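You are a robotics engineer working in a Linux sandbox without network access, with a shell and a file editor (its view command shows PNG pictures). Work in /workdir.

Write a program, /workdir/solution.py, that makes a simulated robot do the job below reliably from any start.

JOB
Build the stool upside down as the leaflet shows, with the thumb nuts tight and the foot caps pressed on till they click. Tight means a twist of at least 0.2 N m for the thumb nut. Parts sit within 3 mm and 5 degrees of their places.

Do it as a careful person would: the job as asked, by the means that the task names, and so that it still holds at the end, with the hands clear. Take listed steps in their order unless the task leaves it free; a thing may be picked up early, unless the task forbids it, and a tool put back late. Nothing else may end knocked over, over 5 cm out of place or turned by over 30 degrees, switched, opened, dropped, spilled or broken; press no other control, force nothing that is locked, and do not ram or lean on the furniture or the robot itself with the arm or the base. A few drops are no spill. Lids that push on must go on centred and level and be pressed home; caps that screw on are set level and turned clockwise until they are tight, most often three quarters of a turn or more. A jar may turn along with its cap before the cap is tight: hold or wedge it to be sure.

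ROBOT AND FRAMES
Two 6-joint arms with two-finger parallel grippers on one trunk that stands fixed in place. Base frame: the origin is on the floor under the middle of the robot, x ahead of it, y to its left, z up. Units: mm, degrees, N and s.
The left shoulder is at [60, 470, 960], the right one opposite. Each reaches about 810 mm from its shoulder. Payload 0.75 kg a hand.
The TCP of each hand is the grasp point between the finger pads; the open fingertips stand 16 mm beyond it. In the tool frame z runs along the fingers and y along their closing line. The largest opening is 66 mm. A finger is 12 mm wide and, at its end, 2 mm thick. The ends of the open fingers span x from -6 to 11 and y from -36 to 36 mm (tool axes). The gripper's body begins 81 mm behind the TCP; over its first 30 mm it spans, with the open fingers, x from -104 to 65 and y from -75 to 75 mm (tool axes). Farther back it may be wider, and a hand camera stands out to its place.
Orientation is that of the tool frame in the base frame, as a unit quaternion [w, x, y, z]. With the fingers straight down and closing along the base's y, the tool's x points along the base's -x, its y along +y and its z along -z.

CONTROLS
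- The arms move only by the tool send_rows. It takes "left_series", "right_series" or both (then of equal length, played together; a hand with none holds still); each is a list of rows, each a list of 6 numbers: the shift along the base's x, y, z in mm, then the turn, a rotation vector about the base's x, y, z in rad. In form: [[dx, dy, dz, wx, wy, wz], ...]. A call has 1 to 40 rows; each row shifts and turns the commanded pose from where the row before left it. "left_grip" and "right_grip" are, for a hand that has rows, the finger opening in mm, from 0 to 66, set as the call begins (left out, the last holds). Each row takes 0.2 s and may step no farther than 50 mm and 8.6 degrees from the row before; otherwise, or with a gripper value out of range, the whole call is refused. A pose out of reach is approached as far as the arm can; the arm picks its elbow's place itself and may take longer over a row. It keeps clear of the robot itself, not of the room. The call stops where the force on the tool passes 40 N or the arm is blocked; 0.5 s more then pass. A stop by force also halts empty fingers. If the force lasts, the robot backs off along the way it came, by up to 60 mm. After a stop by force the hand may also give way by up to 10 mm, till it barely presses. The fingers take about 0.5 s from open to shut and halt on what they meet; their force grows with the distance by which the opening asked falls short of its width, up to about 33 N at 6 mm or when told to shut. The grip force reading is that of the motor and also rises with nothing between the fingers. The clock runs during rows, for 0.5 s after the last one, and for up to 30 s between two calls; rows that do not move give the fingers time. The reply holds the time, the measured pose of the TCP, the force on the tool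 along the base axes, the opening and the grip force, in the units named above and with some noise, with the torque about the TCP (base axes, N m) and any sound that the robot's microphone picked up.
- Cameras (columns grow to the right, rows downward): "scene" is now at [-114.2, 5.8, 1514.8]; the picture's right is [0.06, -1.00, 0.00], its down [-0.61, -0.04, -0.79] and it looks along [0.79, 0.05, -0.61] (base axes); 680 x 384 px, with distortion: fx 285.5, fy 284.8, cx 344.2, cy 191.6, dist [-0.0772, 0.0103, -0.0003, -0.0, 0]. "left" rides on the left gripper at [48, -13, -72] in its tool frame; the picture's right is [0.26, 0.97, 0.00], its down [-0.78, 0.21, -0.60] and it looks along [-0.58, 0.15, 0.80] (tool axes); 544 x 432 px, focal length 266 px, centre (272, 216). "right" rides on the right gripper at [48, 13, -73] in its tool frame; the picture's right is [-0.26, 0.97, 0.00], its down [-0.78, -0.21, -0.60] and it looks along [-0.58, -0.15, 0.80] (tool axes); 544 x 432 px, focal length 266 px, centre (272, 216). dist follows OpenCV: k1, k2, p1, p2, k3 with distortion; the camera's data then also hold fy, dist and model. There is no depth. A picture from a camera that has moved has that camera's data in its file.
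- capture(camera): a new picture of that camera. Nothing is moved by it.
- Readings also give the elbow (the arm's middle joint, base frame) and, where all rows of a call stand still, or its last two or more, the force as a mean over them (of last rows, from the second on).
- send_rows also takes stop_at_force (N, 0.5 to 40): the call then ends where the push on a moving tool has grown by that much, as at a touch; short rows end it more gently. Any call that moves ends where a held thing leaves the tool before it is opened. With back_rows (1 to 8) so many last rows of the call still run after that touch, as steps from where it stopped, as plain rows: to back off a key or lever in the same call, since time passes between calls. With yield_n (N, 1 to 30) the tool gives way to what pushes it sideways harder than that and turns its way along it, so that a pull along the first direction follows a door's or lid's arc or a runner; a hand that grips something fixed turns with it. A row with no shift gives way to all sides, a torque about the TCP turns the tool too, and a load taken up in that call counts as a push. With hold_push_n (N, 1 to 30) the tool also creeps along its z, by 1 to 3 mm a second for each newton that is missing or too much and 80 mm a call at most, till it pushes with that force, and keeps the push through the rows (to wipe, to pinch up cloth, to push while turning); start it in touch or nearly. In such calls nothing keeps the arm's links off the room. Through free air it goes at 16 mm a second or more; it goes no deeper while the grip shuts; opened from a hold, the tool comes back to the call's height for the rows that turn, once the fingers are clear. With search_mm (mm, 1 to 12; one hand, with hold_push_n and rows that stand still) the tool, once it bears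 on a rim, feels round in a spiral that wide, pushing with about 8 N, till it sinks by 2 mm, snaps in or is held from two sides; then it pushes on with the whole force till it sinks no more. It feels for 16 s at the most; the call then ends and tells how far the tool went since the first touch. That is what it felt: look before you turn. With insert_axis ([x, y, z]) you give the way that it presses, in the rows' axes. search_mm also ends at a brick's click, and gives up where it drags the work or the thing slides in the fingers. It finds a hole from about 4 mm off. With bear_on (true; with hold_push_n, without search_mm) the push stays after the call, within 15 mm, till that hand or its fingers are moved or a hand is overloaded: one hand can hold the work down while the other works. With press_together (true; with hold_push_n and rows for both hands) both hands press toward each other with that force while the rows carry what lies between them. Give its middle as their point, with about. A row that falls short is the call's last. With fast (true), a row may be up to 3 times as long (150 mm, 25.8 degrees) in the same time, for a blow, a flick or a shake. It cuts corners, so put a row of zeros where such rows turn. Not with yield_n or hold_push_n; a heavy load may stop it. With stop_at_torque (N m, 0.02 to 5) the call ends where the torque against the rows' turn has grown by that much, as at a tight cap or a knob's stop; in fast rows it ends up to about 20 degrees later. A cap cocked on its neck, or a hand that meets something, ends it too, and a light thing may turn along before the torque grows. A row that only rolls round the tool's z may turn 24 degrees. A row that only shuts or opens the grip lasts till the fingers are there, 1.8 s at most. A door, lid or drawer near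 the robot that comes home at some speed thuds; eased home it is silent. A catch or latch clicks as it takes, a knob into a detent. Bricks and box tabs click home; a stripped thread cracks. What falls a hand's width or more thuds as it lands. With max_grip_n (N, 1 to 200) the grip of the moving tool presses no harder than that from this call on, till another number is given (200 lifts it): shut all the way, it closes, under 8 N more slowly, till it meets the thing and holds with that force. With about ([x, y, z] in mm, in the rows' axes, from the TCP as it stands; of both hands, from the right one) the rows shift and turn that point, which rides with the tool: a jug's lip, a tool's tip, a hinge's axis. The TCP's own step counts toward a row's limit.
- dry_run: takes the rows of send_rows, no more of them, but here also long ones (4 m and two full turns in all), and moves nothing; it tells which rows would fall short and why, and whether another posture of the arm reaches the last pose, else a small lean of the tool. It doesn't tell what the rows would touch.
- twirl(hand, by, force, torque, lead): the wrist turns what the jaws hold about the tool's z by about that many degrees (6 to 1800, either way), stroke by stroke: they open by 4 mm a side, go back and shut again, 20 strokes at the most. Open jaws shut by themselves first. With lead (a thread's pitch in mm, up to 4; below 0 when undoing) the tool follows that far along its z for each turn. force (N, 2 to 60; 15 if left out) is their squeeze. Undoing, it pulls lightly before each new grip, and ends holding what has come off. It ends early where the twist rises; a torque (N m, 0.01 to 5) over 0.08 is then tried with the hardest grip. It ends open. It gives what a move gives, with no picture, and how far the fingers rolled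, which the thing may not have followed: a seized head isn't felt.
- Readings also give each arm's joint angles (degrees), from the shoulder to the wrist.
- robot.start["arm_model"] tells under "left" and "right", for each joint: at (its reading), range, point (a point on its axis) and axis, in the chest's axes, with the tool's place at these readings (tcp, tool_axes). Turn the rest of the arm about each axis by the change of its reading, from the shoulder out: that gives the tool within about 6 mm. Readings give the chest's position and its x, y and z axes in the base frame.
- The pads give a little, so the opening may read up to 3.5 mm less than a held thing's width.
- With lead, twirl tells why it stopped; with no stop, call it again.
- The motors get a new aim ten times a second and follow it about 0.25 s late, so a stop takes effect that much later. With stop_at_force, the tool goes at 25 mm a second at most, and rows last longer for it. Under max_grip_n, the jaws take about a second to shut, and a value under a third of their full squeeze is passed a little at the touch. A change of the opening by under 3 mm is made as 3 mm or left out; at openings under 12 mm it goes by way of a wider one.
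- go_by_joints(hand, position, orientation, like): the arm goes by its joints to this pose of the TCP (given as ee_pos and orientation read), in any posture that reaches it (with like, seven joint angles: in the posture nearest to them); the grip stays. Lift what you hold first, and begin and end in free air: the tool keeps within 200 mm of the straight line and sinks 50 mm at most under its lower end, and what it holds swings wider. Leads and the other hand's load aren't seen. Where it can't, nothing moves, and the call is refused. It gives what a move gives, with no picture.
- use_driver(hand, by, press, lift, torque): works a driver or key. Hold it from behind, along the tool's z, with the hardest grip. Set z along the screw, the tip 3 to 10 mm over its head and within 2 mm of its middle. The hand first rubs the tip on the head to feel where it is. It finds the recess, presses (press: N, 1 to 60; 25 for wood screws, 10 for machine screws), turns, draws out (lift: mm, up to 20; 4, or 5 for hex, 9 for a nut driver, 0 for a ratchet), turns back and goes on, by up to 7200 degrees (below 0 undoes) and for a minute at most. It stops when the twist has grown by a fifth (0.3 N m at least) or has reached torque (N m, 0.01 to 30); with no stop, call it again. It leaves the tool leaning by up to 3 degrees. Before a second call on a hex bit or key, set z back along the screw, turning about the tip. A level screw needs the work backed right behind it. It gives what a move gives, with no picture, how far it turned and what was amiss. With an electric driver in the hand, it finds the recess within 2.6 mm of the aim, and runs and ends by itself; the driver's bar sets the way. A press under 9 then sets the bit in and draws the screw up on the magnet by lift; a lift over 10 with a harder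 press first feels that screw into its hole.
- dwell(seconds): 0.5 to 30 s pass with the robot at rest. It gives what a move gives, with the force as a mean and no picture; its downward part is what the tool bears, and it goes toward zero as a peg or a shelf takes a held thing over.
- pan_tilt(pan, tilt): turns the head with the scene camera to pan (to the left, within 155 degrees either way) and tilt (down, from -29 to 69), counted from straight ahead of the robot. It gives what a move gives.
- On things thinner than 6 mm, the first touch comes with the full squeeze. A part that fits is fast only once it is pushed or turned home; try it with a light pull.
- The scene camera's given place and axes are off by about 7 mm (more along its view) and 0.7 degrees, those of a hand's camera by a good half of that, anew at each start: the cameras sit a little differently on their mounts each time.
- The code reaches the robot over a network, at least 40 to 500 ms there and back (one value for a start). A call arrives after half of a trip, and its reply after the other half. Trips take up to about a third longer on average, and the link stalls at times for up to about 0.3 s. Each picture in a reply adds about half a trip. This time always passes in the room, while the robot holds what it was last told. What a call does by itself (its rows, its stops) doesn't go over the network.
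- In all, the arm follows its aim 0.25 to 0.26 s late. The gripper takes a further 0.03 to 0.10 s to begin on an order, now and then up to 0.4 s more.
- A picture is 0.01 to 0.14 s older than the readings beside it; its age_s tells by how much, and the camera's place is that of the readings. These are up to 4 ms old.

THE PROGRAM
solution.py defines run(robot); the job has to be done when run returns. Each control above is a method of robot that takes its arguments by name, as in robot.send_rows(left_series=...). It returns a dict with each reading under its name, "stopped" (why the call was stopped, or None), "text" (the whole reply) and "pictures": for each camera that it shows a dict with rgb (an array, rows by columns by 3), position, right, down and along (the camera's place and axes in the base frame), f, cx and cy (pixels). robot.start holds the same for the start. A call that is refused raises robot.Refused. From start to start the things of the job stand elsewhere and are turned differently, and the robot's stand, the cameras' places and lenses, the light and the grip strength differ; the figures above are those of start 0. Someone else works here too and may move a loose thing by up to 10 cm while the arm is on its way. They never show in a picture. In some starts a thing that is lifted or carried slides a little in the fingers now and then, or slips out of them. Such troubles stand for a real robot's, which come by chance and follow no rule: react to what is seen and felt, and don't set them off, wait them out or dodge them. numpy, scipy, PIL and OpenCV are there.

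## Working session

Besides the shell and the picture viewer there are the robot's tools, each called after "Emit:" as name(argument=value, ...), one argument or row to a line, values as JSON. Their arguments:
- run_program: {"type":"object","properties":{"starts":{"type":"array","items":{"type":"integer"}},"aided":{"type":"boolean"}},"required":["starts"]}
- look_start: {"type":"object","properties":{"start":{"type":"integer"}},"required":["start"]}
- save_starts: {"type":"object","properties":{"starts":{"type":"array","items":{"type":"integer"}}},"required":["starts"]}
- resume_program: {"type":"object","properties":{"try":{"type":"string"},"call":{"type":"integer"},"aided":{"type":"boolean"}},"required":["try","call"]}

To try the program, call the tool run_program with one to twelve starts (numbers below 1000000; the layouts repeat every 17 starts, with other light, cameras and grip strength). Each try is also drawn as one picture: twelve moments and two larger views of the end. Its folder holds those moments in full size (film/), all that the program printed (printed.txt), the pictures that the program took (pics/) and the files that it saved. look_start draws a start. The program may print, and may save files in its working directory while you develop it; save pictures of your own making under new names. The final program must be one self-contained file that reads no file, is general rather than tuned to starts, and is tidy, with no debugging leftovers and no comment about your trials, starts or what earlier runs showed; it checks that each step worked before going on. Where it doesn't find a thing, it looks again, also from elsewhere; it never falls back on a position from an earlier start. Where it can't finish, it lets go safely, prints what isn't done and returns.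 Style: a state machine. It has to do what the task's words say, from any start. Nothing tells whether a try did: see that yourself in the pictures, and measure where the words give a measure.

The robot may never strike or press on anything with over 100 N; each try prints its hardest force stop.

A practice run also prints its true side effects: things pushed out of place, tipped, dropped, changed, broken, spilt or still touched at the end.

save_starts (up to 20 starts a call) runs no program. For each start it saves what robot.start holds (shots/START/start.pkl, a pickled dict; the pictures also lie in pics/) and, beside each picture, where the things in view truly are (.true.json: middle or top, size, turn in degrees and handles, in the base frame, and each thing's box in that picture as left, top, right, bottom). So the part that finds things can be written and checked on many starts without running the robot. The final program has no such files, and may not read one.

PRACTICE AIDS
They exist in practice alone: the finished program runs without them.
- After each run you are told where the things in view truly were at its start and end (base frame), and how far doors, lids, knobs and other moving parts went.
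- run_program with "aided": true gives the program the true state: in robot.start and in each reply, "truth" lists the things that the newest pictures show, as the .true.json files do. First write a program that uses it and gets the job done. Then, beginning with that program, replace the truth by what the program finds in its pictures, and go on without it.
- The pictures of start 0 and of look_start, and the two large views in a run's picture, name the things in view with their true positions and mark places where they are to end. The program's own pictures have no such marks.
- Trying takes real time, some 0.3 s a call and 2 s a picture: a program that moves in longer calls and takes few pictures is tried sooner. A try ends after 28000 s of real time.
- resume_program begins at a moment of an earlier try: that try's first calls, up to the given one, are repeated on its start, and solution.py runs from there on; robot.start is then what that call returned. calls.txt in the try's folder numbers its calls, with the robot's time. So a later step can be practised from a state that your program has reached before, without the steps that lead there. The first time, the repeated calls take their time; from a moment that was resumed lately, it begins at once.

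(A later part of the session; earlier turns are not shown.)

```bash
cd /workdir; cat src/l_job.py
```

```text
# ---------------------------------------------------------------- the job

SURVEY_VIEWS = [(290, 440, 1020, -15, 0), (430, 470, 1000, 15, 0), (420, 240, 1000, -30, 10), (290, 130, 1020, -15, 0)]
HOLD, AXIS = Pose(None, GRIP), Pose(None, GRIP * (0.5, 0, 1))
TIGHT, NUT_TRAVEL = 0.3, 6.0
MOST_UPSETS, MOST_MOVES, MOST_PULLS, MOST_STROKES = 30, 70, 12, 70


class State(enum.Enum):
    SURVEY, CHOOSE, SEARCH, DRAW_SEAT, PICK, SET_DOWN, FIT, CHECK, TIGHTEN, PRESS, REGROUP, DONE, GIVE_UP = range(13)


class Slot:
    """A place on the stool that wants a part."""

    def __init__(self, kind, x, y, z, yaw=0.0):
        self.kind, self.pose = kind, Pose.flat(x, y, z, yaw)
        self.thing, self.fast = None, kind not in (NUT, CAP)

    def holds(self, thing, seat):
        """Whether the thing sits here as it should; a nut or a cap may still have some way to go."""
        off = (seat.place * self.pose).inv * thing.place
        aside, most_lean = (4.5, 7) if self.kind is CAP else (2.6, {WASHER: 6, NUT: 7}.get(self.kind, 2))
        return (thing.kind is self.kind and np.linalg.norm(off.t[:2]) < aside and off.lean < most_lean
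                and -2.5 < off.t[2] < {NUT: NUT_TRAVEL + 2, CAP: 12}.get(self.kind, 1.8)
                and (not self.kind.period or abs(wrap(off.yaw, self.kind.period)) < (8 if self.kind is CAP else 2.5)))


def stool_slots(grain):
    """The leaflet's steps in their order. The straps run along the wood's grain."""
    strap, washer, nut = np.cumsum([SEAT_TOP + PLATE_TOP, STRAP_TOP, WASHER_TOP])
    return [*(Slot(LEG, *corner * POST_AT, SEAT_TOP, 90 * k) for k, corner in enumerate(CORNERS)),
            *(Slot(STRAP, 0, at, strap) if grain > 0 else Slot(STRAP, at, 0, strap, 90) for at in (-STUD_AT, STUD_AT)),
            *(Slot(WASHER, *corner * STUD_AT, washer) for corner in CORNERS),
            *(Slot(NUT, *corner * STUD_AT, nut) for corner in CORNERS),
            *(Slot(CAP, *corner * POST_AT, SEAT_TOP + POST_TOP - CAP_DEPTH) for corner in CORNERS)]


def clearance(thing, level):
    return thing.place(thing.kind.corners)[:, 2].min() - level


class Job:
    """The state machine: each state does one thing, checks it and names the next state."""

    def __init__(self, robot):
        self.cell = Cell(robot)
        self.world, self.belief, self.arms = self.cell.world, self.cell.belief, self.cell.arms
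        self.planner = self.move = self.slot = self.last_seen = None
        self.slots = []
        self.upsets = self.moves = self.pulls = 0
        self.state = State.SURVEY

    def run(self):
        while self.state not in (State.DONE, State.GIVE_UP):
            save_state(self, self.state.name)  #DBG
            try:
                self.state = getattr(self, self.state.name.lower())()
            except (Upset, self.cell.robot.Refused) as upset:
                dbg("UPSET", self.state.name, repr(upset))  #DBG
                self.upsets += 1
                self.planner and self.planner.shun(self.move, self.state is State.PICK)
                self.state = State.REGROUP if self.upsets < MOST_UPSETS else State.GIVE_UP
        self.finish()

    # states

    def survey(self):
        cell = self.cell
        for arm in self.arms:
            arm.find_mount(Picture(cell.robot.start["pictures"][arm.name]))
            cell.aim_anew(arm, arm.q + (0, -2, 0, 0, 2, 0))
        for arm in self.arms:
            cell.park(arm)
        cell.overlook()
        for arm, (x, y, z, yaw, tilt) in itertools.product(self.arms, SURVEY_VIEWS):
            cell.travel(arm, Pose(about(2, yaw * arm.side) @ about(1, -tilt) @ DOWN, (x, y * arm.side, z)))
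            cell.look(arm, 620)
        if self.world.seat is None:
            raise Upset("the seat is not in sight")
        self.planner, self.slots = Planner(self.world, self.arms, cell.robot.start), stool_slots(self.world.grain)
        return State.CHOOSE

    def choose(self):
        world, self.move = self.world, None
        for slot, thing in itertools.product(self.slots, world.things):
            if slot.thing is None and thing.loose and slot.holds(thing, world.seat):
                slot.thing, thing.loose = thing, False
        self.slot = next((slot for slot in self.slots if slot.thing and not slot.fast), None)
        if self.slot:
            return State.TIGHTEN if self.slot.kind is NUT else State.PRESS
        kind = next((slot.kind for slot in self.slots if slot.thing is None), None)
        if kind is None:
            return State.DONE
        if self.moves > MOST_MOVES:
            return State.GIVE_UP
        if {kind, LEG} & set(world.short_of()):
            return State.SEARCH
        if self.pulls < MOST_PULLS and not any(slot.thing for slot in self.slots) and self.planner.stud_reach(np.zeros(3)) > NUT_REACH:
            return State.DRAW_SEAT
        things, slots = [t for t in world.of(kind) if t.loose], [s for s in self.slots if s.kind is kind and s.thing is None]
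        self.move = self.planner.next_move(things, slots)
        return State.PICK

    def search(self):
        """Looks where the missing thing was last seen, at dark spots in the head's picture, then all over the table."""
        cell, world = self.cell, self.world
        wanted = {LEG, next(slot.kind for slot in self.slots if slot.thing is None)}
        for arm in self.arms:
            cell.park(arm)
        picture = cell.overlook()
        claim(picture, [t for t in world.things if t.kind is not SEAT])
        hints = [p.t for p in spot(picture, NUT, WORK_AREA, TABLE_Z, 0.5) if world.inside_table(p.t) > 8][:6]
        near = world.seat.place.t if self.last_seen is None else self.last_seen
        sweep = sorted((p for p in grid(range(290, 900, 130), range(-650, 651, 130), [TABLE_Z]) if world.inside_table(p) > 0),
                       key=lambda p: np.linalg.norm(p - near))
        eyes = []
        for point in [near * (1, 1, 0) + TABLE_Z * Z + (0, 0, SEAT_TOP), *hints, *sweep]:
            if not wanted & set(world.short_of()):
                return State.CHOOSE
            self._look_at(point, eyes)
        return State.GIVE_UP if wanted & set(world.short_of()) else State.CHOOSE

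    def draw_seat(self):
        """Draws the seat nearer by a stud, a little at a time and by the stud that keeps it from turning."""
        cell, seat, planner = self.cell, self.world.seat, self.planner
        shift, in_the_way = planner.seat_shift()
        dbg("  seat at", seat.place.t, "%.1f" % seat.place.yaw, "reach %.0f" % planner.stud_reach(np.zeros(3)), "shift", shift, [t.kind.name for t in in_the_way])  #DBG
        if in_the_way:
            self.move = planner.to_spot(in_the_way[0], keep_out=lambda p, room: planner.swept_gap(p[None], 1.2 * shift) < room + 25)
            return State.PICK
        if not shift.any():
            self.pulls = MOST_PULLS
            return State.CHOOSE
        self.pulls += 1
        levers = STUDS @ seat.place.r.T
        turned = wrap(seat.place.yaw, 90)
        leading = np.argsort(-levers @ shift)[:2]
        stud = STUDS[min(leading, key=lambda k: np.cross(levers[k], shift)[2] * turned)]
        self.move = planner.pinch(stud)
        arm, handling = self.move.arm, HANDLING[SEAT]
        self._close_in(self.move)
        if abs(arm.width - handling.width) > 2.5:
            raise Upset("missed the stud")
        before = arm.place
        pull = unit(shift) * (1.25 * min(np.linalg.norm(shift), 22 + 5 * abs(turned), 42) + 5)
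        cell.line(arm, before.shifted(pull), 6, free=False)
        cell.aim_anew(arm)
        moved = (arm.place(GRIP) - before(GRIP)) * (1, 1, 0)
        spin = np.cross(seat.place.r @ stud, moved)[2] / 22000
        seat.pose = seat.pose.nudged(np.r_[moved - np.cross(spin * Z, seat.place.r @ stud), 0, 0, spin])
        self.belief.loosen(seat, spread((2, 2, 0), 0, 3), seat.pose(stud))
        self._withdraw(arm, handling)
        cell.look(arm)
        return State.CHOOSE

    def pick(self):
        cell, move = self.cell, self.move
        if move.cost > WORST_COST:
            return State.GIVE_UP
        arm, thing, handling = move.arm, move.thing, HANDLING[move.thing.kind]
        dbg("PICK", thing.kind.name, thing.place.t, arm.name, "cost %.1f" % move.cost, "tilt %.0f" % (180 - move.grasp.lean), "to", move.goal.t, "slot" if move.slot else "spot")  #DBG
        self.moves += 1
        self.last_seen = thing.place(thing.kind.middle)
        self._close_in(move)
        if abs(arm.width - handling.width) > 2.5:
            self.belief.loosen(thing, spread((3, 3, 0.5), 0, 5))
            raise Upset("missed the " + thing.kind.name)
        pose = arm.place.inv * thing.place
        pose = pose.shifted(-Y * pose(move.grasp(GRIP) * (thing.kind is LEG, thing.kind is LEG, 1))[1])
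        self.belief.hand_over(thing, arm, pose, spread((1, 0.3, 1), 1.5), GRIP)
        thing.loose, arm.held = False, thing
        arm.load, arm.load_at = handling.weight, pose(handling.centre)
        if move.slides:
            cell.slide(arm, move.goal.shifted(Z))
        else:
            cell.line(arm, arm.place.shifted((handling.entry + 22) * Z), 10)
            self._look_at_held(arm)
        return State.FIT if move.slot else State.SET_DOWN

    def set_down(self):
        cell, move = self.cell, self.move
        arm, thing = move.arm, move.thing
        if np.linalg.norm((thing.place.t - move.goal.t)[:2]) > 25 and not move.slides:
            cell.travel(arm, move.goal.shifted(28 * Z) * thing.pose.inv)
        cell.look(arm)
        goal = Pose.flat(*thing.place.t[:2], move.goal.t[2], thing.place.yaw)
        with contextlib.suppress(Upset):
            if clearance(thing, goal.t[2]) > 8:
                cell.line(arm, goal.shifted(6 * Z) * thing.pose.inv, 8)
            if clearance(thing, goal.t[2]) > 1.5:
                cell.lower(arm, thing.pose, goal, 2.5 * (thing.kind is not LEG))
        self._let_go(arm)
        self.world.lay(thing, Pose.flat(*thing.place.t[:2], goal.t[2], thing.place.yaw), spread((3, 3, 0.2), 0.1, 3))
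        thing.loose = True
        self._withdraw(arm, HANDLING[thing.kind])
        cell.look(arm)
        return State.CHOOSE

    def fit(self):
        cell, move, seat = self.cell, self.move, self.world.seat
        arm, thing, kind, handling = move.arm, move.thing, move.thing.kind, HANDLING[move.thing.kind]
        mouth = Pose(None, PLATE_HOLE * (kind is LEG))
        base, local = seat, move.slot.pose * Pose(about(2, move.turn))
        if kind is CAP:
            base = min(self.world.of(LEG), key=lambda leg: np.linalg.norm((leg.place.t - move.goal.t)[:2]))
            local = Pose.flat(0, 0, POST_TOP - CAP_DEPTH, 90 * round((move.goal.yaw - base.place.yaw) / 90))
            self.belief.loosen(base, spread((0.4, 0.4, 0.1), 0.2))

        def goal(height):
            return (base.place * local * mouth).shifted(height * Z)

        self.belief.loosen(seat, spread((0.7, 0.7, 0), 0, 0.2))
        above = goal(handling.entry + 26) * (thing.pose * mouth).inv
        if arm.pinned(arm.joints_for(above, None)):
            above = above.shifted(8 * unit((arm.shoulder - above.t) * (1, 1, 0)))
        cell.travel(arm, above)
        for _ in range(2):
            self._look_at_held(arm)
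            cell.line(arm, goal(handling.entry + 7) * (thing.pose * mouth).inv, 8)
            self._look_at_held(arm)
            cell.settle(arm, thing.pose * mouth, goal(handling.entry + 6), spread((2, 2, 3), 2 if kind in (WASHER, NUT) else 0.8,
                                                                                  0.6 if kind.period else 9), 3)
            if self._look_at_held(arm) < kind.least_support:
                raise Upset("the %s is not seen clearly in the hand" % kind.name)
            if cell.feel_in(arm, thing.pose * mouth, goal(handling.entry - 0.5)):
                break
            cell.line(arm, arm.place.shifted(22 * Z), 8)
        else:
            raise Upset("the %s does not go on" % kind.name)
        rest, press = {LEG: (0, 4), STRAP: (0, 2.5), WASHER: (3.5, 0), NUT: (NUT_TRAVEL, 0), CAP: (1, 0)}[kind]
        with contextlib.suppress(Upset):
            cell.lower(arm, thing.pose * mouth, goal(rest), press)
            if kind is CAP:
                move.slot.fast = self._press_home(arm, thing.pose((0, 0, CAP_TOP / 2)))
        self._let_go(arm)
        self.belief.hand_over(thing, seat, seat.place.inv * base.place * local.shifted(NUT_TRAVEL * Z * (kind is NUT)),
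                              spread((0.8, 0.8, 2.5), 1.5))
        self._withdraw(arm, handling)
        return State.CHECK

    def check(self):
        move, seat = self.move, self.world.seat
        thing, eyes = move.thing, [move.arm.camera.place.t]
        support = self.cell.look(move.arm).get(thing, 0)
        dbg("CHECK", thing.kind.name, "%.2f" % support, D(thing.place.minus(move.goal)))  #DBG
        while (support < 0.45 or not move.slot.holds(thing, seat)) and len(eyes) < 3:
            self.belief.loosen(thing, spread((1, 1, 3), 2))
            support = self._look_at(thing.place(thing.kind.middle * (1, 1, 0)), eyes).get(thing, 0)
            dbg("CHECK again", thing.kind.name, "%.2f" % support, D(thing.place.minus(move.goal)))  #DBG
        if support < 0.35:
            self.last_seen = thing.place.t
            self.world.forget(thing)
        thing.loose = True
        if not (support >= 0.35 and move.slot.holds(thing, seat)):
            move.slot.fast = move.slot.kind not in (NUT, CAP)
            raise Upset("the %s does not sit right" % thing.kind.name)
        return State.CHOOSE

    def tighten(self):
        """Turns the nut clockwise, stroke by stroke, till it is down and bears the twist."""
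        cell, slot, seat = self.cell, self.slot, self.world.seat
        nut, handling = slot.thing, HANDLING[NUT]
        arm, middle, angle = self.planner.strokes(nut)

        def height():
            return (seat.place.inv * nut.place).t[2] - slot.pose.t[2]

        def goal(r, back=0):
            return Pose(r, (seat.place * slot.pose)((0, 0, np.clip(height(), 0, NUT_TRAVEL) + 10)) - back * r[:, 2])

        cell.travel(arm, goal(middle.r, 45) * AXIS.inv, handling.opening)
        cell.look(arm)
        cell.line(arm, goal(middle.r) * AXIS.inv, 10)
        first, stalls = arm.aim[5] - angle / 2, 0
        for stroke in range(MOST_STROKES):
            self._roll(arm, first - arm.aim[5], handling.opening)
            if stroke % 4 == 0 or stalls:
                self.belief.loosen(nut, spread((0.1, 0.1, 0.7), 0.2))
                cell.look(arm, 250)
            miss = goal(middle.r).t - (arm.place * AXIS).t
            if stroke == 0 or np.any(abs(miss @ arm.place.r) > (2.2, 2.8, 1.8)):
                cell.settle(arm, AXIS, goal(arm.place.r), spread(1.2, 3), 3)
                cell.aim_anew(arm)
            turned, twist = self._roll(arm, angle, 0, stop_at_torque=0.25)
            if turned < angle - 8:
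                twist = self._roll(arm, 2.5, 0)[1]
            dbg("STROKE", stroke, "turned %.0f twist %.2f width %.1f" % (turned, twist, arm.width), "height %.1f" % height(), "miss", miss @ arm.place.r)  #DBG
            if abs(arm.width - handling.width) > 3.5:
                raise Upset("lost hold of the nut")
            nut.pose = nut.pose.shifted(-np.clip(height(), 0, turned / 360) * Z)
            stalls = stalls + 1 if twist > TIGHT else 0
            if stalls > 2 or stalls and height() < 1.0:
                break
        if not stalls or height() > 2.5:
            raise Upset("the nut does not come tight")
        slot.fast = True
        cell.aim_anew(arm)
        self._withdraw(arm, handling)
        return State.CHOOSE

    def press(self):
        """Presses a cap that has not clicked from above, with the shut fingers."""
        cell, slot, seat = self.cell, self.slot, self.world.seat
        cap, tips = slot.thing, Pose(None, GRIP + 2.3 * Z)
        self.move = self.planner.pinch(seat.place.inv(cap.place((0, 0, CAP_TOP + 12))))
        arm = self.move.arm

        def goal(height):
            return Pose(seat.place.r @ self.move.grasp.r, cap.place((0, 0, CAP_TOP)) + height * Z)

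        cell.travel(arm, goal(40) * tips.inv, 0)
        cell.look(arm)
        cell.line(arm, goal(8) * tips.inv, 10)
        cell.look(arm)
        cell.settle(arm, tips, goal(5), spread(1.5, 3, 10))
        cell.lower(arm, tips, goal(0), 2.5)
        clicked = self._press_home(arm, tips.t)
        cell.aim_anew(arm)
        self._rise(arm, 45)
        self.belief.loosen(cap, spread((0.3, 0.3, 3), 2))
        cell.look(arm)
        slot.fast = clicked or (seat.place.inv * cap.place).t[2] < slot.pose.t[2] + 1
        if not slot.fast:
            raise Upset("the cap does not click")
        return State.CHOOSE

    def regroup(self):
        """After an upset: puts down what is held, or takes the empty hand out of the way."""
        cell = self.cell
        for arm in self.arms:
            thing = arm.held
            if thing and abs(arm.width - HANDLING[thing.kind].width) < 4:
                cell.look(arm)
                self.move = self.planner.put_away(arm)
                low = clearance(thing, self.world.table.place.t[2]) < STUD_TOP + 5
                if low and np.linalg.norm((self.move.goal.t - thing.place.t)[:2]) > 25:
                    self._rise(arm, HANDLING[thing.kind].entry + 10)
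                return State.SET_DOWN
            if thing:
                self.last_seen = thing.place(thing.kind.middle)
                self.world.forget(thing)
                arm.held, arm.load = None, 0.0
            if not arm.parked:
                cell.aim_anew(arm)
                cell.grip(arm, max(arm.width + 12, 32) if arm.width < 30 else arm.width)
                self._rise(arm, 45)
                cell.look(arm)
        return State.CHOOSE if self.planner else State.SURVEY

    def finish(self):
        for arm in self.arms:
            with contextlib.suppress(Upset, self.cell.robot.Refused):
                self.cell.park(arm)
        undone = [slot.kind.name for slot in self.slots if not (slot.thing and slot.fast)] if self.slots else ["everything"]
        print("The stool is built." if not undone else "Not done: " + ", ".join(undone) + ".")

    # parts of states

    def _rise(self, arm, height):
        for shift in (height * Z, -height * arm.place.r[:, 2]):
            with contextlib.suppress(Upset):
                return self.cell.line(arm, arm.place.shifted(shift), 10, free=False)

    def _look_at(self, point, eyes):
        view = self.planner.view(point, eyes)
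        if view.cost > 20:
            eyes.append(point)
            return {}
        self.cell.travel(view.arm, view.goal, 66)
        eyes.append(view.arm.camera.place.t)
        return self.cell.look(view.arm, 480)

    def _close_in(self, move):
        """Brings the open fingers round the thing, looking on the way, and shuts them."""
        cell, arm, thing, kind, handling = self.cell, move.arm, move.thing, move.thing.kind, HANDLING[move.thing.kind]
        planned, flat = thing.place, kind is WASHER and self.world.lies_flat(thing)
        grasp, frame = move.grasp, HOLD
        if flat:
            frame = Pose(None, GRIP + (np.clip(-12 * grasp.r[2, 0], -3.5, 3.5), 0, 2.3))
            grasp = Pose(grasp.r) * frame.inv

        def tool(back):
            return thing.place * grasp * Pose(None, -back * Z)

        cell.travel(arm, tool(handling.standoff), handling.opening)
        self.belief.loosen(thing, spread((1.5, 1.5, 0.1), 0, 1.5 if kind.period else 0))
        for back in (0.4 * handling.standoff, 4 if flat else 0):
            support = cell.look(arm).get(thing, 0)
            off = thing.place.minus(planned)
            if thing not in self.world.things or thing.kind is not kind or np.linalg.norm(off[:3]) > 14 or abs(off[5]) > 0.25:
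                self.move = None
                raise Upset("the %s is not where it was" % kind.name)
            if support < kind.least_support:
                self.belief.loosen(thing, spread((4, 4, 0.5), 0, 5))
                raise Upset("the %s is not seen clearly" % kind.name)
            cell.line(arm, tool(back), 12)
        cell.look(arm)
        across = 0.7 if kind is WASHER else 1.0
        cell.settle(arm, frame, tool(3 if flat else 0) * frame, spread((across, across, 1.5 if flat else across), 1.5, 1 if kind.period else 5))
        if flat:
            cell.lower(arm, frame, tool(0) * frame, 2.0)
        cell.grip(arm, 0)
        dbg("  gripped", kind.name, arm.width, arm.squeeze, D((arm.place * frame).minus(tool(0) * frame)))  #DBG

    def _look_at_held(self, arm):
        """Makes sure that the thing is still well held. Returns its support in the picture."""
        thing, handling = arm.held, HANDLING[arm.held.kind]
        if abs(arm.width - handling.width) > 4:
            raise Upset("dropped the " + thing.kind.name)
        support = self.cell.look(arm).get(thing, 1.0)
        slip = self.move.grasp * thing.pose
        if np.linalg.norm(slip.inv(self.move.grasp(GRIP)) - self.move.grasp(GRIP)) > handling.most_slip or slip.lean > 14:
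            raise Upset("the %s has slipped in the fingers" % thing.kind.name)
        return support

    def _let_go(self, arm):
        thing, arm.held, arm.load = arm.held, None, 0.0
        self.cell.aim_anew(arm)
        self.cell.grip(arm, HANDLING[thing.kind].opening)

    def _withdraw(self, arm, handling):
        if arm.width < handling.opening - 3:
            self.cell.grip(arm, handling.opening)
        self.cell.line(arm, arm.place * Pose(None, -handling.standoff * Z), 14)

    def _press_home(self, arm, point):
        """Presses ever harder till the cap clicks. Tells whether it did."""
        self.cell.heard = ""
        for force in (12, 18, 24, 30):
            self.cell.push(arm, point, force)
            dbg("  pushed", force, arm.force, arm.place(point), self.cell.heard)  #DBG
            if "snap" in self.cell.heard or "click" in self.cell.heard:
                return True
        return False

    def _roll(self, arm, angle, grip, **options):
        """Sets the fingers, then rolls the hand. Returns how far it rolled and the twist against it at the end."""
        axis, count, before = Links(arm.shoulder, arm.aim).tool.r[:, 2], int(abs(angle) / 22) + 1, arm.q[5]
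        arm.aim = arm.aim + (0, 0, 0, 0, 0, angle)
        reply = self.cell.play(arm, [[0.0] * 6] * 3 + [[0, 0, 0, *(axis * math.radians(angle / count)).tolist()]] * count, grip, **options)
        return arm.q[5] - before, -np.dot(reply[arm.name + "_wrist_torque"], axis)


def run(robot):
    robot = Tap(robot)  #DBG
    if RESUME: return resume(robot)  #DBG
    Job(robot).run()
```

```bash
cd /workdir; cat src/j_cell.py src/g_arm.py
```

```text
# ---------------------------------------------------------------- moving and looking

FINE = spread((0.4, 0.4, 1.5), 0.8)
CREEP = np.r_[0.4, 0.1, 0.4, np.radians([0.3, 1, 0.3])]


class Cell:
    """The robot, its moves and its pictures."""

    def __init__(self, robot):
        self.robot, self.world = robot, World()
        self.belief = self.world.belief
        self.arms = [Arm(name, robot.start, self.belief) for name in SIDES]
        self.head, self.heard = None, ""

    def take_in(self, reply):
        for arm in self.arms:
            arm.read(reply)
        self.heard += "".join(line for line in reply["text"].splitlines() if line.startswith("heard"))
        return reply

    def aim_anew(self, arm, q=None):
        """Sets the arm's command outright, by default so that it rests where it is."""
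        q = arm.q if q is None else q
        arm.aim = q - arm.band(q)[0]
        tool = Links(arm.shoulder, arm.aim).tool
        x, y, z, w = Rotation.from_matrix(tool.r).as_quat().tolist()
        self.take_in(self.robot.go_by_joints(hand=arm.name, position=tool.t.tolist(), orientation=[w, x, y, z],
                                             like=np.insert(arm.aim * arm.signs, 2, 0).tolist()))

    def play(self, arm, rows, grip=None, **options):
        """Sends rows to one arm and returns the reply."""
        if grip is not None:
            options[arm.name + "_grip"] = float(np.clip(grip, 0, 66))
        for first in range(0, len(rows), 40):
            reply = self.take_in(self.robot.send_rows(**{arm.name + "_series": rows[first:first + 40]}, **options))
            if reply["stopped"]:
                self.aim_anew(arm)
                break
        return reply

    def send(self, arm, aims, grip=None):
        """Leads the command through these aims."""
        stopped = self.play(arm, arm.rows(aims), grip)["stopped"]
        if stopped and "blocked" in stopped and arm.load > 3 and not arm.sliding and arm.burden(arm.q) > arm.strength - 0.8:
            arm.strength = min(arm.strength, arm.burden(arm.q) - 0.3)
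        if stopped:
            raise Upset(stopped)

    def follow(self, arm, path, grip=None, free=True):
        """Takes the joints through these angles, one set for each row."""
        path = arm.within_strength(path)
        aims = arm.aims_along(path)
        before = ([arm.q] + path)[max(len(path) - 3, 0)]
        arm.ripple[:], arm.parked = 0, False
        self.send(arm, aims + aims[-1:], grip)
        dbg("  follow", arm.name[0], len(path), "miss", arm.q - path[-1], "F", arm.force)  #DBG
        if free and abs(arm.q - path[-1]).max() > 4:
            self.aim_anew(arm)
            raise Upset("the arm was held up")
        if free:
            arm.learn(before + arm.q - path[-1] if len(path) > 1 else before, 0.25)

    def nudge(self, arm, shift, free=True):
        """Shifts the command without turning it, which the motors follow more finely."""
        before = arm.q
        aim = solve_joints(arm.shoulder, Links(arm.shoulder, arm.aim).tool.shifted(shift), arm.aim)
        if np.isnan(aim).any():
            raise Upset("out of reach")
        self.send(arm, [aim, aim])
        if free:
            arm.learn(before, 0.0)

    def line(self, arm, goal, step=20.0, grip=None, free=True):
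        """Moves the tool straight to this pose, easing in at the end."""
        start, q, path = arm.place, arm.q, []
        twist = goal.minus(start)
        count = int(1.5 * max(np.linalg.norm(twist[:3]) / step, np.linalg.norm(twist[3:]) * 250 / step)) + 1
        for share in np.sin(np.arange(1, count + 1) / count * np.pi / 2):
            q = arm.joints_for(start.nudged(twist * share), q)
            path.append(q)
        self.follow(arm, path, grip, free)

    def slide(self, arm, goal):
        """Slides what the arm holds over the table, which bears the weight that the shoulder cannot."""
        arm.sliding = True
        try:
            self.line(arm, goal * arm.held.pose.inv, 9, free=False)
        finally:
            arm.sliding = False

    def travel(self, arm, goal, grip=None):
        """Takes the tool to this pose round whatever is in the way, with the other arm parked."""
        for other in self.arms:
            if other is not arm:
                self.park(other)
        self._go(arm, goal, grip)

    def park(self, arm):
        if not arm.parked:
            self._go(arm, Pose(about(2, 20 * arm.side) @ DOWN, (300, 600 * arm.side, 1060)))
            arm.parked = True

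    def _go(self, arm, goal, grip=None):
        held, beads = arm.held, hand_beads(arm, max(arm.width, grip or 0))
        upright = held.pose.r[:, 2] if held and held.kind is LEG and held.place.lean < 15 else None
        if held:
            beads = np.vstack([beads, thing_beads(held.kind, held.pose)])
        route = Route(Room.of(self.world), arm, arm.joints_for(goal, None), beads, upright)
        dbg("  route", arm.name[0], "to", goal.t, "q", route.q[-1].round(), "length %.0f least gap %.1f" % (route.steps.sum(), route.gaps.min()))  #DBG
        if route.gaps.min() < min(route.gaps[0], route.gaps[-1], 2) - 1:
            raise Upset("no free way")
        self.follow(arm, route.path(32 if upright is not None else 48), grip)

    def steer(self, arm, frame, move, tolerance, free=True):
        """Makes a small move with a frame on the tool."""
        now = arm.place * frame
        shift, expected = arm.shift_for(now.t, move, tolerance)
        if not free or abs((expected - move) / tolerance).max() < 0.85:
            self.nudge(arm, shift, free)
            dbg("  nudge", D(move), "by", shift, "exp", D(expected), "got", D((arm.place * frame).minus(now)))  #DBG
        else:
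            rates = arm.true_links(arm.q)[0].rates(now.t) / tolerance[:, None]
            turns = np.linalg.solve(rates.T @ rates + 0.5 * np.eye(6), rates.T @ (move / tolerance))
            if turns[1] < 0 and arm.pinned(arm.q):
                rates[:, 1] = 0
                turns = np.linalg.solve(rates.T @ rates + 0.5 * np.eye(6), rates.T @ (move / tolerance))
            self.follow(arm, [arm.q + turns])
            dbg("  joints", D(move), "got", D((arm.place * frame).minus(now)))  #DBG

    def settle(self, arm, frame, goal, tolerance, tries=5):
        """Brings a frame on the tool to its goal. Returns the miss, in tolerances."""
        for _ in range(tries):
            miss = goal.minus(arm.place * frame)
            if np.all(abs(miss) < tolerance):
                break
            self.steer(arm, frame, miss, tolerance)
        return abs(goal.minus(arm.place * frame) / tolerance).max()

    def feel_in(self, arm, frame, goal):
        """Sinks the mouth of a hole over what is to go into it, whose top is at the goal. Tells whether it went in."""
        touches = 0
        for _ in range(32):
            now = arm.place * frame
            move = np.r_[goal.t - now.t, 0, 0, 0]
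            height, pent = -move[2], arm.pent_up(now.t)[2]
            dbg("  feel", D(now.minus(goal)), "pent", arm.pent_up(now.t))  #DBG
            if height < -2.8:
                return True
            if pent < -1.5 and height < 1.2 or pent < -4:
                touches += 1
                move[2] = min(-3 - pent, 0)
                if touches > 3:
                    move[:2] += 0.4 * math.sqrt(touches - 3) * np.array([math.cos(2.4 * touches), math.sin(2.4 * touches)])
            elif np.linalg.norm(move[:2]) > 0.6 and height > 0:
                move[2] = -max(0.4 * (height - 1), 0.3)
            else:
                move[2] = -height - 4
            self.steer(arm, frame, move, FINE, free=False)
        return False

    def lower(self, arm, frame, goal, press=0.0):
        """Lowers a frame on the tool to its goal, or till so much of the way is pent up. Returns the height that is left."""
        for _ in range(14):
            now = arm.place * frame
            move = np.r_[goal.t - now.t, 0, 0, 0]
            height, pent = -move[2], -arm.pent_up(now.t)[2]
            dbg("  lower", D(now.minus(goal)), "pent", arm.pent_up(now.t), "F", arm.force)  #DBG
            if pent > (press if height < 1.5 else press + 5) or height < (-2.5 if press else 0.8):
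                break
            move[2] = -np.clip(max(height, 0) + 1.3 * press - pent, 1.5, 7)
            self.steer(arm, frame, move, FINE, free=False)
        return (arm.place * frame).t[2] - goal.t[2]

    def push(self, arm, point, force):
        """Presses straight down with a point of the tool, from where the arm stands."""
        arm.load, arm.load_at = -force, point
        middle, slack = arm.band(arm.q)
        arm.load = 0.0
        aim = arm.q - middle + slack * (0, 0.5, 0, 0, 0, 0)
        self.send(arm, [arm.aim + (aim - arm.aim) * share for share in (0.4, 0.7, 1, 1)])

    def grip(self, arm, width):
        self.send(arm, [arm.aim] * 3, width)

    def look(self, arm, reach=400.0):
        """Takes a picture with the hand's camera and learns from it. Returns the support of the things in it."""
        picture = arm.develop(self.robot.capture(camera=arm.name)["pictures"][arm.name])
        before = arm.place, arm.held and arm.held.pose  #DBG
        if arm.held:
            self.belief.loosen(arm.held, CREEP, GRIP)
        support = self.world.study(picture, arm.camera, reach)
        if support.get(arm.held, 1) < 0.55:
            support[arm.held] = self.world.find_in_hand(picture, arm, HANDLING[arm.held.kind].play, support[arm.held])
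        dbg("  look", arm.name[0], D(arm.place.minus(before[0])), " ".join("%s %.2f" % (t.kind.name[:4], s) for t, s in support.items()), *(("| held", support.get(arm.held), D(arm.held.pose.minus(before[1]))) if arm.held else ()))  #DBG
        dbg_look(self, picture, list(support), support)  #DBG
        return support

    def overlook(self):
        """Takes a picture of the whole table with the head's camera and learns from it."""
        if self.head is None:
            self.take_in(self.robot.pan_tilt(pan=0, tilt=52))
        picture = Picture(self.robot.capture(camera="scene")["pictures"]["scene"])
        if self.head is None:
            self.head = Thing(picture.given)
            self.belief.add(self.head, spread(5, 0.5))
            self.world.chart(picture)
        picture.pose = self.head.place
        for arm in self.arms:
            links = arm.true_links(arm.q)[0]
            block = grid(*[(-1, 1)] * 3)
            for ends, radius in (((links.shoulder, links.elbow), 55), ((links.elbow, links.wrist), 45)):
                picture.cover(picture.blocked, np.vstack([end + radius * block for end in ends]))
            picture.cover(picture.blocked, arm.place(np.vstack([grid((-104, 65), (-75, 75), (-200, -80)), grid([3], (-40, 40), [16])])))
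        support = self.world.study(picture, self.head, 1500)
        dbg("  overlook", " ".join("%s %.2f" % (t.kind.name[:4], s) for t, s in support.items()))  #DBG
        dbg_look(self, picture, list(support), support)  #DBG
        return picture


# ---------------------------------------------------------------- an arm with its hand and camera

GRIP = np.array([3.0, 0.0, 14.0])
FINGER_EDGES = [((8.13, 2.34, 16), (17.41, 22.43, -30), 0.5, 16), ((8, 0, 16.3), (-1, 0, 16.3), 0.85, 6),
                ((-1.79, 0, 16), (-25.75, 6.71, -50), 0.95, 20)]
FINGER_HULLS = [np.array([(8.2, 0, 16.3), (-1.9, 0, 16.3), (8.2, 2.3, 16.3), (-1.9, 2.3, 16.3), (-30, 7.9, -62), (-19, 34, -62),
                          (17.4, 22.4, -30), (21, 3.8, -21), (20, 8, -62), (20, 34, -62)]),
                np.array([(x, y, z) for x, z in ((20, -38), (26, -41), (30, -46), (32, -52), (29, -66), (0, -66)) for y in (7, 25)])]
OFFSETS, BASE, FLEX, WRIST, LOCAL = slice(0, 6), slice(6, 12), slice(12, 18), slice(18, 24), slice(24, 30)
LOCAL_SPREAD = spread(0.6, 0.12)
USUAL_LOADS = np.array([0, 6.5, 3.4, 0, 0.15, 0])
STIFFNESS = np.array([1.7, 3.0, 4.5, 1.0, 1.5, 0.5])
MOST_LAG = 6.3
SHIFT_GRID = np.array(list(itertools.product(range(-4, 5), repeat=3)))


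def quaternion_pose(position, q):
    return Pose(Rotation.from_quat([q[1], q[2], q[3], q[0]]).as_matrix(), position)


class Arm:
    """Knows where the hand truly is from the readings, and makes up for the friction of the joints."""

    def __init__(self, name, start, belief):
        self.name, self.side, self.belief = name, SIDES[name], belief
        self.shoulder = np.array([60.0, 470.0 * self.side, 960.0])
        self.signs = np.array([-self.side, 1, 1, -self.side, 1, -self.side])
        self.errors = np.zeros(30)
        belief.add(self, np.r_[1.8, 1.2, 1.2, 4, 3, 5, spread(2.5, 0.2, 0.01), 0, 0.15, 0.3, 1.5, 1.5, 0, spread(0.8, 0.2), LOCAL_SPREAD])
        self.q = None
        self.read(start)
        self.aim = self.q.copy()
        self.bias, self.ripple = np.zeros((2, 6))
        self.load, self.load_at, self.strength = 0.0, GRIP, 10.3
        picture = Picture(start["pictures"][name])
        self.cast = picture.cast
        self.given_mount = quaternion_pose(start[name + "_ee_pos"], start[name + "_orientation"]).inv * picture.given
        self.camera = Thing(self.given_mount, self)
        belief.add(self.camera, np.zeros(6))
        self.held, self.parked, self.sliding = None, False, False

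    # readings

    def read(self, reply):
        told = np.array(reply[self.name + "_joint angles"])[[0, 1, 3, 4, 5, 6]] * self.signs
        self.width, self.squeeze = reply[self.name + "_gripper_width"], reply[self.name + "_gripper_force"]
        self.force = np.array(reply[self.name + "_wrist_force"])
        self.note(quaternion_pose(reply[self.name + "_ee_pos"], reply[self.name + "_orientation"]), told, 0.04)

    def note(self, tool, told, sigma):
        """Takes the joint angles from a reading of the tool's pose and a coarser one of their own."""
        links = Links(self.shoulder, told)
        scale = 1 / spread(0.06, 0.035)
        rows = np.vstack([links.rates(links.tool.t) * scale[:, None], np.eye(6) / sigma])
        q = told + np.linalg.lstsq(rows, np.r_[tool.minus(links.tool) * scale, np.zeros(6)], rcond=None)[0]
        if self.q is not None:
            kept = math.exp(-np.linalg.norm((q - self.q) * (1, 1, 0.7, 0.5, 0.5, 0.3)) / 20)
            self.belief.fade(self.block[LOCAL], LOCAL_SPREAD, kept)
            self.errors[LOCAL] *= kept
        self.q = q
        self.correct(0)

    # the true pose

    def correct(self, change):
        if np.any(change) or np.isscalar(change):
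            self.errors += change
            self.place = self.true_pose(self.q)

    def true_links(self, q):
        loads = Links(self.shoulder, q).loads() - USUAL_LOADS
        return Links(self.shoulder, q + self.errors[OFFSETS] + self.errors[FLEX] * loads), loads

    def true_pose(self, q):
        base = Pose(None, self.shoulder).nudged(self.errors[BASE]) * Pose(None, -self.shoulder)
        return (base * self.true_links(q)[0].tool * Pose().nudged(self.errors[WRIST])).nudged(self.errors[LOCAL])

    def rates(self, point, size):
        links, loads = self.true_links(self.q)
        joints, lever = links.rates(point), point - self.place.t
        rates = np.zeros((6, size))
        rates[:, self.block] = np.c_[joints, carried(np.eye(3), point - self.shoulder), joints * loads,
                                     carried(self.place.r, lever), carried(np.eye(3), lever)]
        return rates

    def joints_for(self, tool, near):
        """The readings at which the tool truly has this pose."""
        offsets, goal = self.errors[OFFSETS], tool
        for _ in range(3):
            near = solve_joints(self.shoulder, goal, None if near is None else near + offsets) - offsets
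            if not np.all((near > JOINT_LOW) & (near < JOINT_HIGH)):
                raise Upset("out of reach")
            goal = goal.nudged(tool.minus(self.true_pose(near)))
        return near

    # the camera

    def finger_points(self):
        points, tangents = [], []
        for side, (a, b, share, count) in itertools.product((1, -1), FINGER_EDGES):
            a, b = ((np.array(p) + (0, self.width / 2, 0)) * (1, side, 1) for p in (a, b))
            points.append(a + (b - a) * np.linspace(0.06, share, count)[:, None])
            tangents.append(np.tile(unit(b - a), (count, 1)))
        return np.vstack(points), np.vstack(tangents)

    def find_mount(self, picture):
        """Finds where the camera sits on the hand from the outline of the fingers. Returns how well that fits."""
        points, tangents = self.finger_points()
        inner = np.c_[np.full(len(points), 5.0), np.sign(points[:, 1]) * (self.width / 2 + 4), np.minimum(points[:, 2], 10) - 3]

        def outline(mount):
            pixels = picture.project(points, mount)
            normals = unit((picture.project(points + 0.01 * tangents, mount) - pixels)[:, ::-1] * (1, -1))
            return pixels, normals * -np.sign(np.sum(normals * (picture.project(inner, mount) - pixels), 1))[:, None]

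        pixels, normals = outline(self.given_mount)
        shown = picture.shows(pixels, 10)
        shifts = np.array(list(itertools.product(np.arange(-14.0, 15), repeat=3)))
        tried = picture.project(points[shown] - shifts[:, None], self.given_mount)
        dark = cv2.GaussianBlur(picture.paint["dark"], (0, 0), 1.5)
        contrast = read_at(dark, tried - 2 * normals[shown]) - read_at(dark, tried + 2 * normals[shown])
        error = np.r_[shifts[np.argmax(np.clip(contrast, 0, 0.5).sum(1) - 0.01 * np.sum(shifts ** 2, 1))], 0, 0, 0]
        for reach in (7, 4, 2.5):
            pixels, normals = outline(self.given_mount.nudged(error))
            shift, weight = picture.seek(pixels, normals, np.ones(len(pixels), bool), "dark", reach)
            pixels = pixels + normals * shift[:, None]

            def misfit(e):
                off = np.sum((picture.project(points, self.given_mount.nudged(e)) - pixels) * normals, 1)
                return np.r_[off * np.sqrt(weight) * 8 / reach, e / spread(6.0, 0.3)]

            error = optimize.least_squares(misfit, error, loss="soft_l1", x_scale=spread(1.0, 0.3)).x
        self.camera.pose = self.given_mount.nudged(error)
        return np.mean((abs(shift) < 1) & (weight > 0.2))

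    def develop(self, data):
        """A picture from the hand's camera, placed where it truly was taken and with the fingers masked."""
        picture = Picture(data, self.cast)
        self.cast = picture.cast
        self.note(picture.given * self.given_mount.inv, self.q, 1.0)
        self.mask_fingers(picture, self.width)
        return picture

    def mask_fingers(self, picture, width):
        picture.pose = self.camera.place
        for hull, side in itertools.product(FINGER_HULLS, (1, -1)):
            picture.cover(picture.blocked, self.place((hull + (0, width / 2, 0)) * (1, side, 1)))

    # friction and strength

    def burden(self, q):
        links = Links(self.shoulder, q)
        return links.burden(self.load, links.tool(self.load_at))

    def pinned(self, q):
        """Whether the shoulder can only hold and lower its load in this posture, not raise it."""
        return (self.burden(q) > self.strength) & (not self.sliding)

    def within_strength(self, path):
        """The path with the elbow doing the lifting wherever the shoulder cannot."""
        made = [self.q]
        for q in path:
            made.append(with_shoulder_at(self.shoulder, q, made[-1][1]) if q[1] < made[-1][1] and self.pinned(made[-1]) else q)
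        return made[1:]

    def band(self, q):
        """For each joint, where it comes to rest relative to its aim: the middle and half the width."""
        links = Links(self.shoulder, q)
        own = links.loads()[1]
        extra = links.moments(links.tool(self.load_at)) * self.load
        middle = np.array([0, 0.55 + 0.13 * own, 0.3, 0, 0, 0]) + extra / STIFFNESS + self.bias
        return middle, np.array([0.17, 0.3 + 0.125 * own, 0.4, 0.12, 0.2, 0.15]) + abs(extra) * (0, 0.125, 0.07, 0.1, 0.1, 0)

    def strain(self):
        """Where each joint stands relative to the middle of its band, and the band's half width."""
        middle, slack = self.band(self.q)
        return self.q - self.aim - middle - self.ripple, slack

    def at_rest(self, rest, slack):
        """The nearest place in its band at which each joint can stand."""
        return np.clip(rest, -slack, slack + (0, 9 * self.pinned(self.q), 0, 0, 0, 0))

    def pent_up(self, point):
        """How far this point would move if nothing held it."""
        rest, slack = self.strain()
        return Links(self.shoulder, self.q).rates(point)[:3] @ (self.at_rest(rest, slack) - rest)

    def aims_along(self, path):
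        """Aims that take the joints through these angles."""
        rest, slack = self.strain()
        aims, before, push = [], self.q, -np.clip(rest / slack, -1, 1) * (abs(rest) < 1.5 * slack)
        if self.pinned(self.q):
            push[1] = min(push[1], 0)
        for q in path:
            moved = abs(q - before) > 0.3 * np.minimum(slack, 0.5)
            push = np.where(moved, np.sign(q - before), push)
            before = np.where(moved, q, before)
            middle, slack = self.band(q)
            aims.append(q - middle + push * slack)
        return aims

    def shift_for(self, point, wanted, scale):
        """The plain shift of the command that comes nearest to the wanted move of a point, and the move it gives."""
        links = Links(self.shoulder, self.q)
        rates, to_joints = links.rates(point), np.linalg.inv(links.rates(links.tool.t))[:, :3]
        rest, slack = self.strain()
        rest, best = self.at_rest(rest, slack), wanted[:3]
        for step in (1.6, 0.5, 0.15):
            shifts = best + step * SHIFT_GRID
            turns = shifts @ to_joints.T
            moves = (self.at_rest(rest - turns, slack) - rest + turns) @ rates.T
            wound_up = beyond(self.q[1] - self.aim[1] - turns[:, 1], MOST_LAG, 0.1)
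            k = np.argmin(np.sum(((moves - wanted) / scale) ** 2, 1) + 0.01 * np.sum(shifts ** 2, 1) + wound_up)
            best = shifts[k]
        return best, moves[k]

    def learn(self, before, rate):
        """After a move through free air, a joint that was just moving stands at the edge of its band."""
        rest, slack = self.strain()
        moving = abs(self.q - before) > 0.25 * np.minimum(slack, 0.6)
        miss = rest - np.where(moving, -np.sign(self.q - before) * slack, self.at_rest(rest, slack))
        lasting = rate * np.clip(miss, -0.8, 0.8)
        self.bias += lasting
        self.ripple += miss - lasting

    def rows(self, aims):
        """The rows that lead the command through these aims, cut up where a step is too long."""
        rows = []
        for aim in aims:
            for count in itertools.count(1):
                poses = [Links(self.shoulder, self.aim + (aim - self.aim) * k / count).tool for k in range(count + 1)]
                steps = np.array([b.minus(a) for a, b in zip(poses, poses[1:])])
                if np.all(np.linalg.norm(steps[:, :3], axis=1) < 49) and np.all(np.linalg.norm(steps[:, 3:], axis=1) < 0.148):
                    break
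            rows += steps.tolist()
            self.aim = aim
        return rows
```

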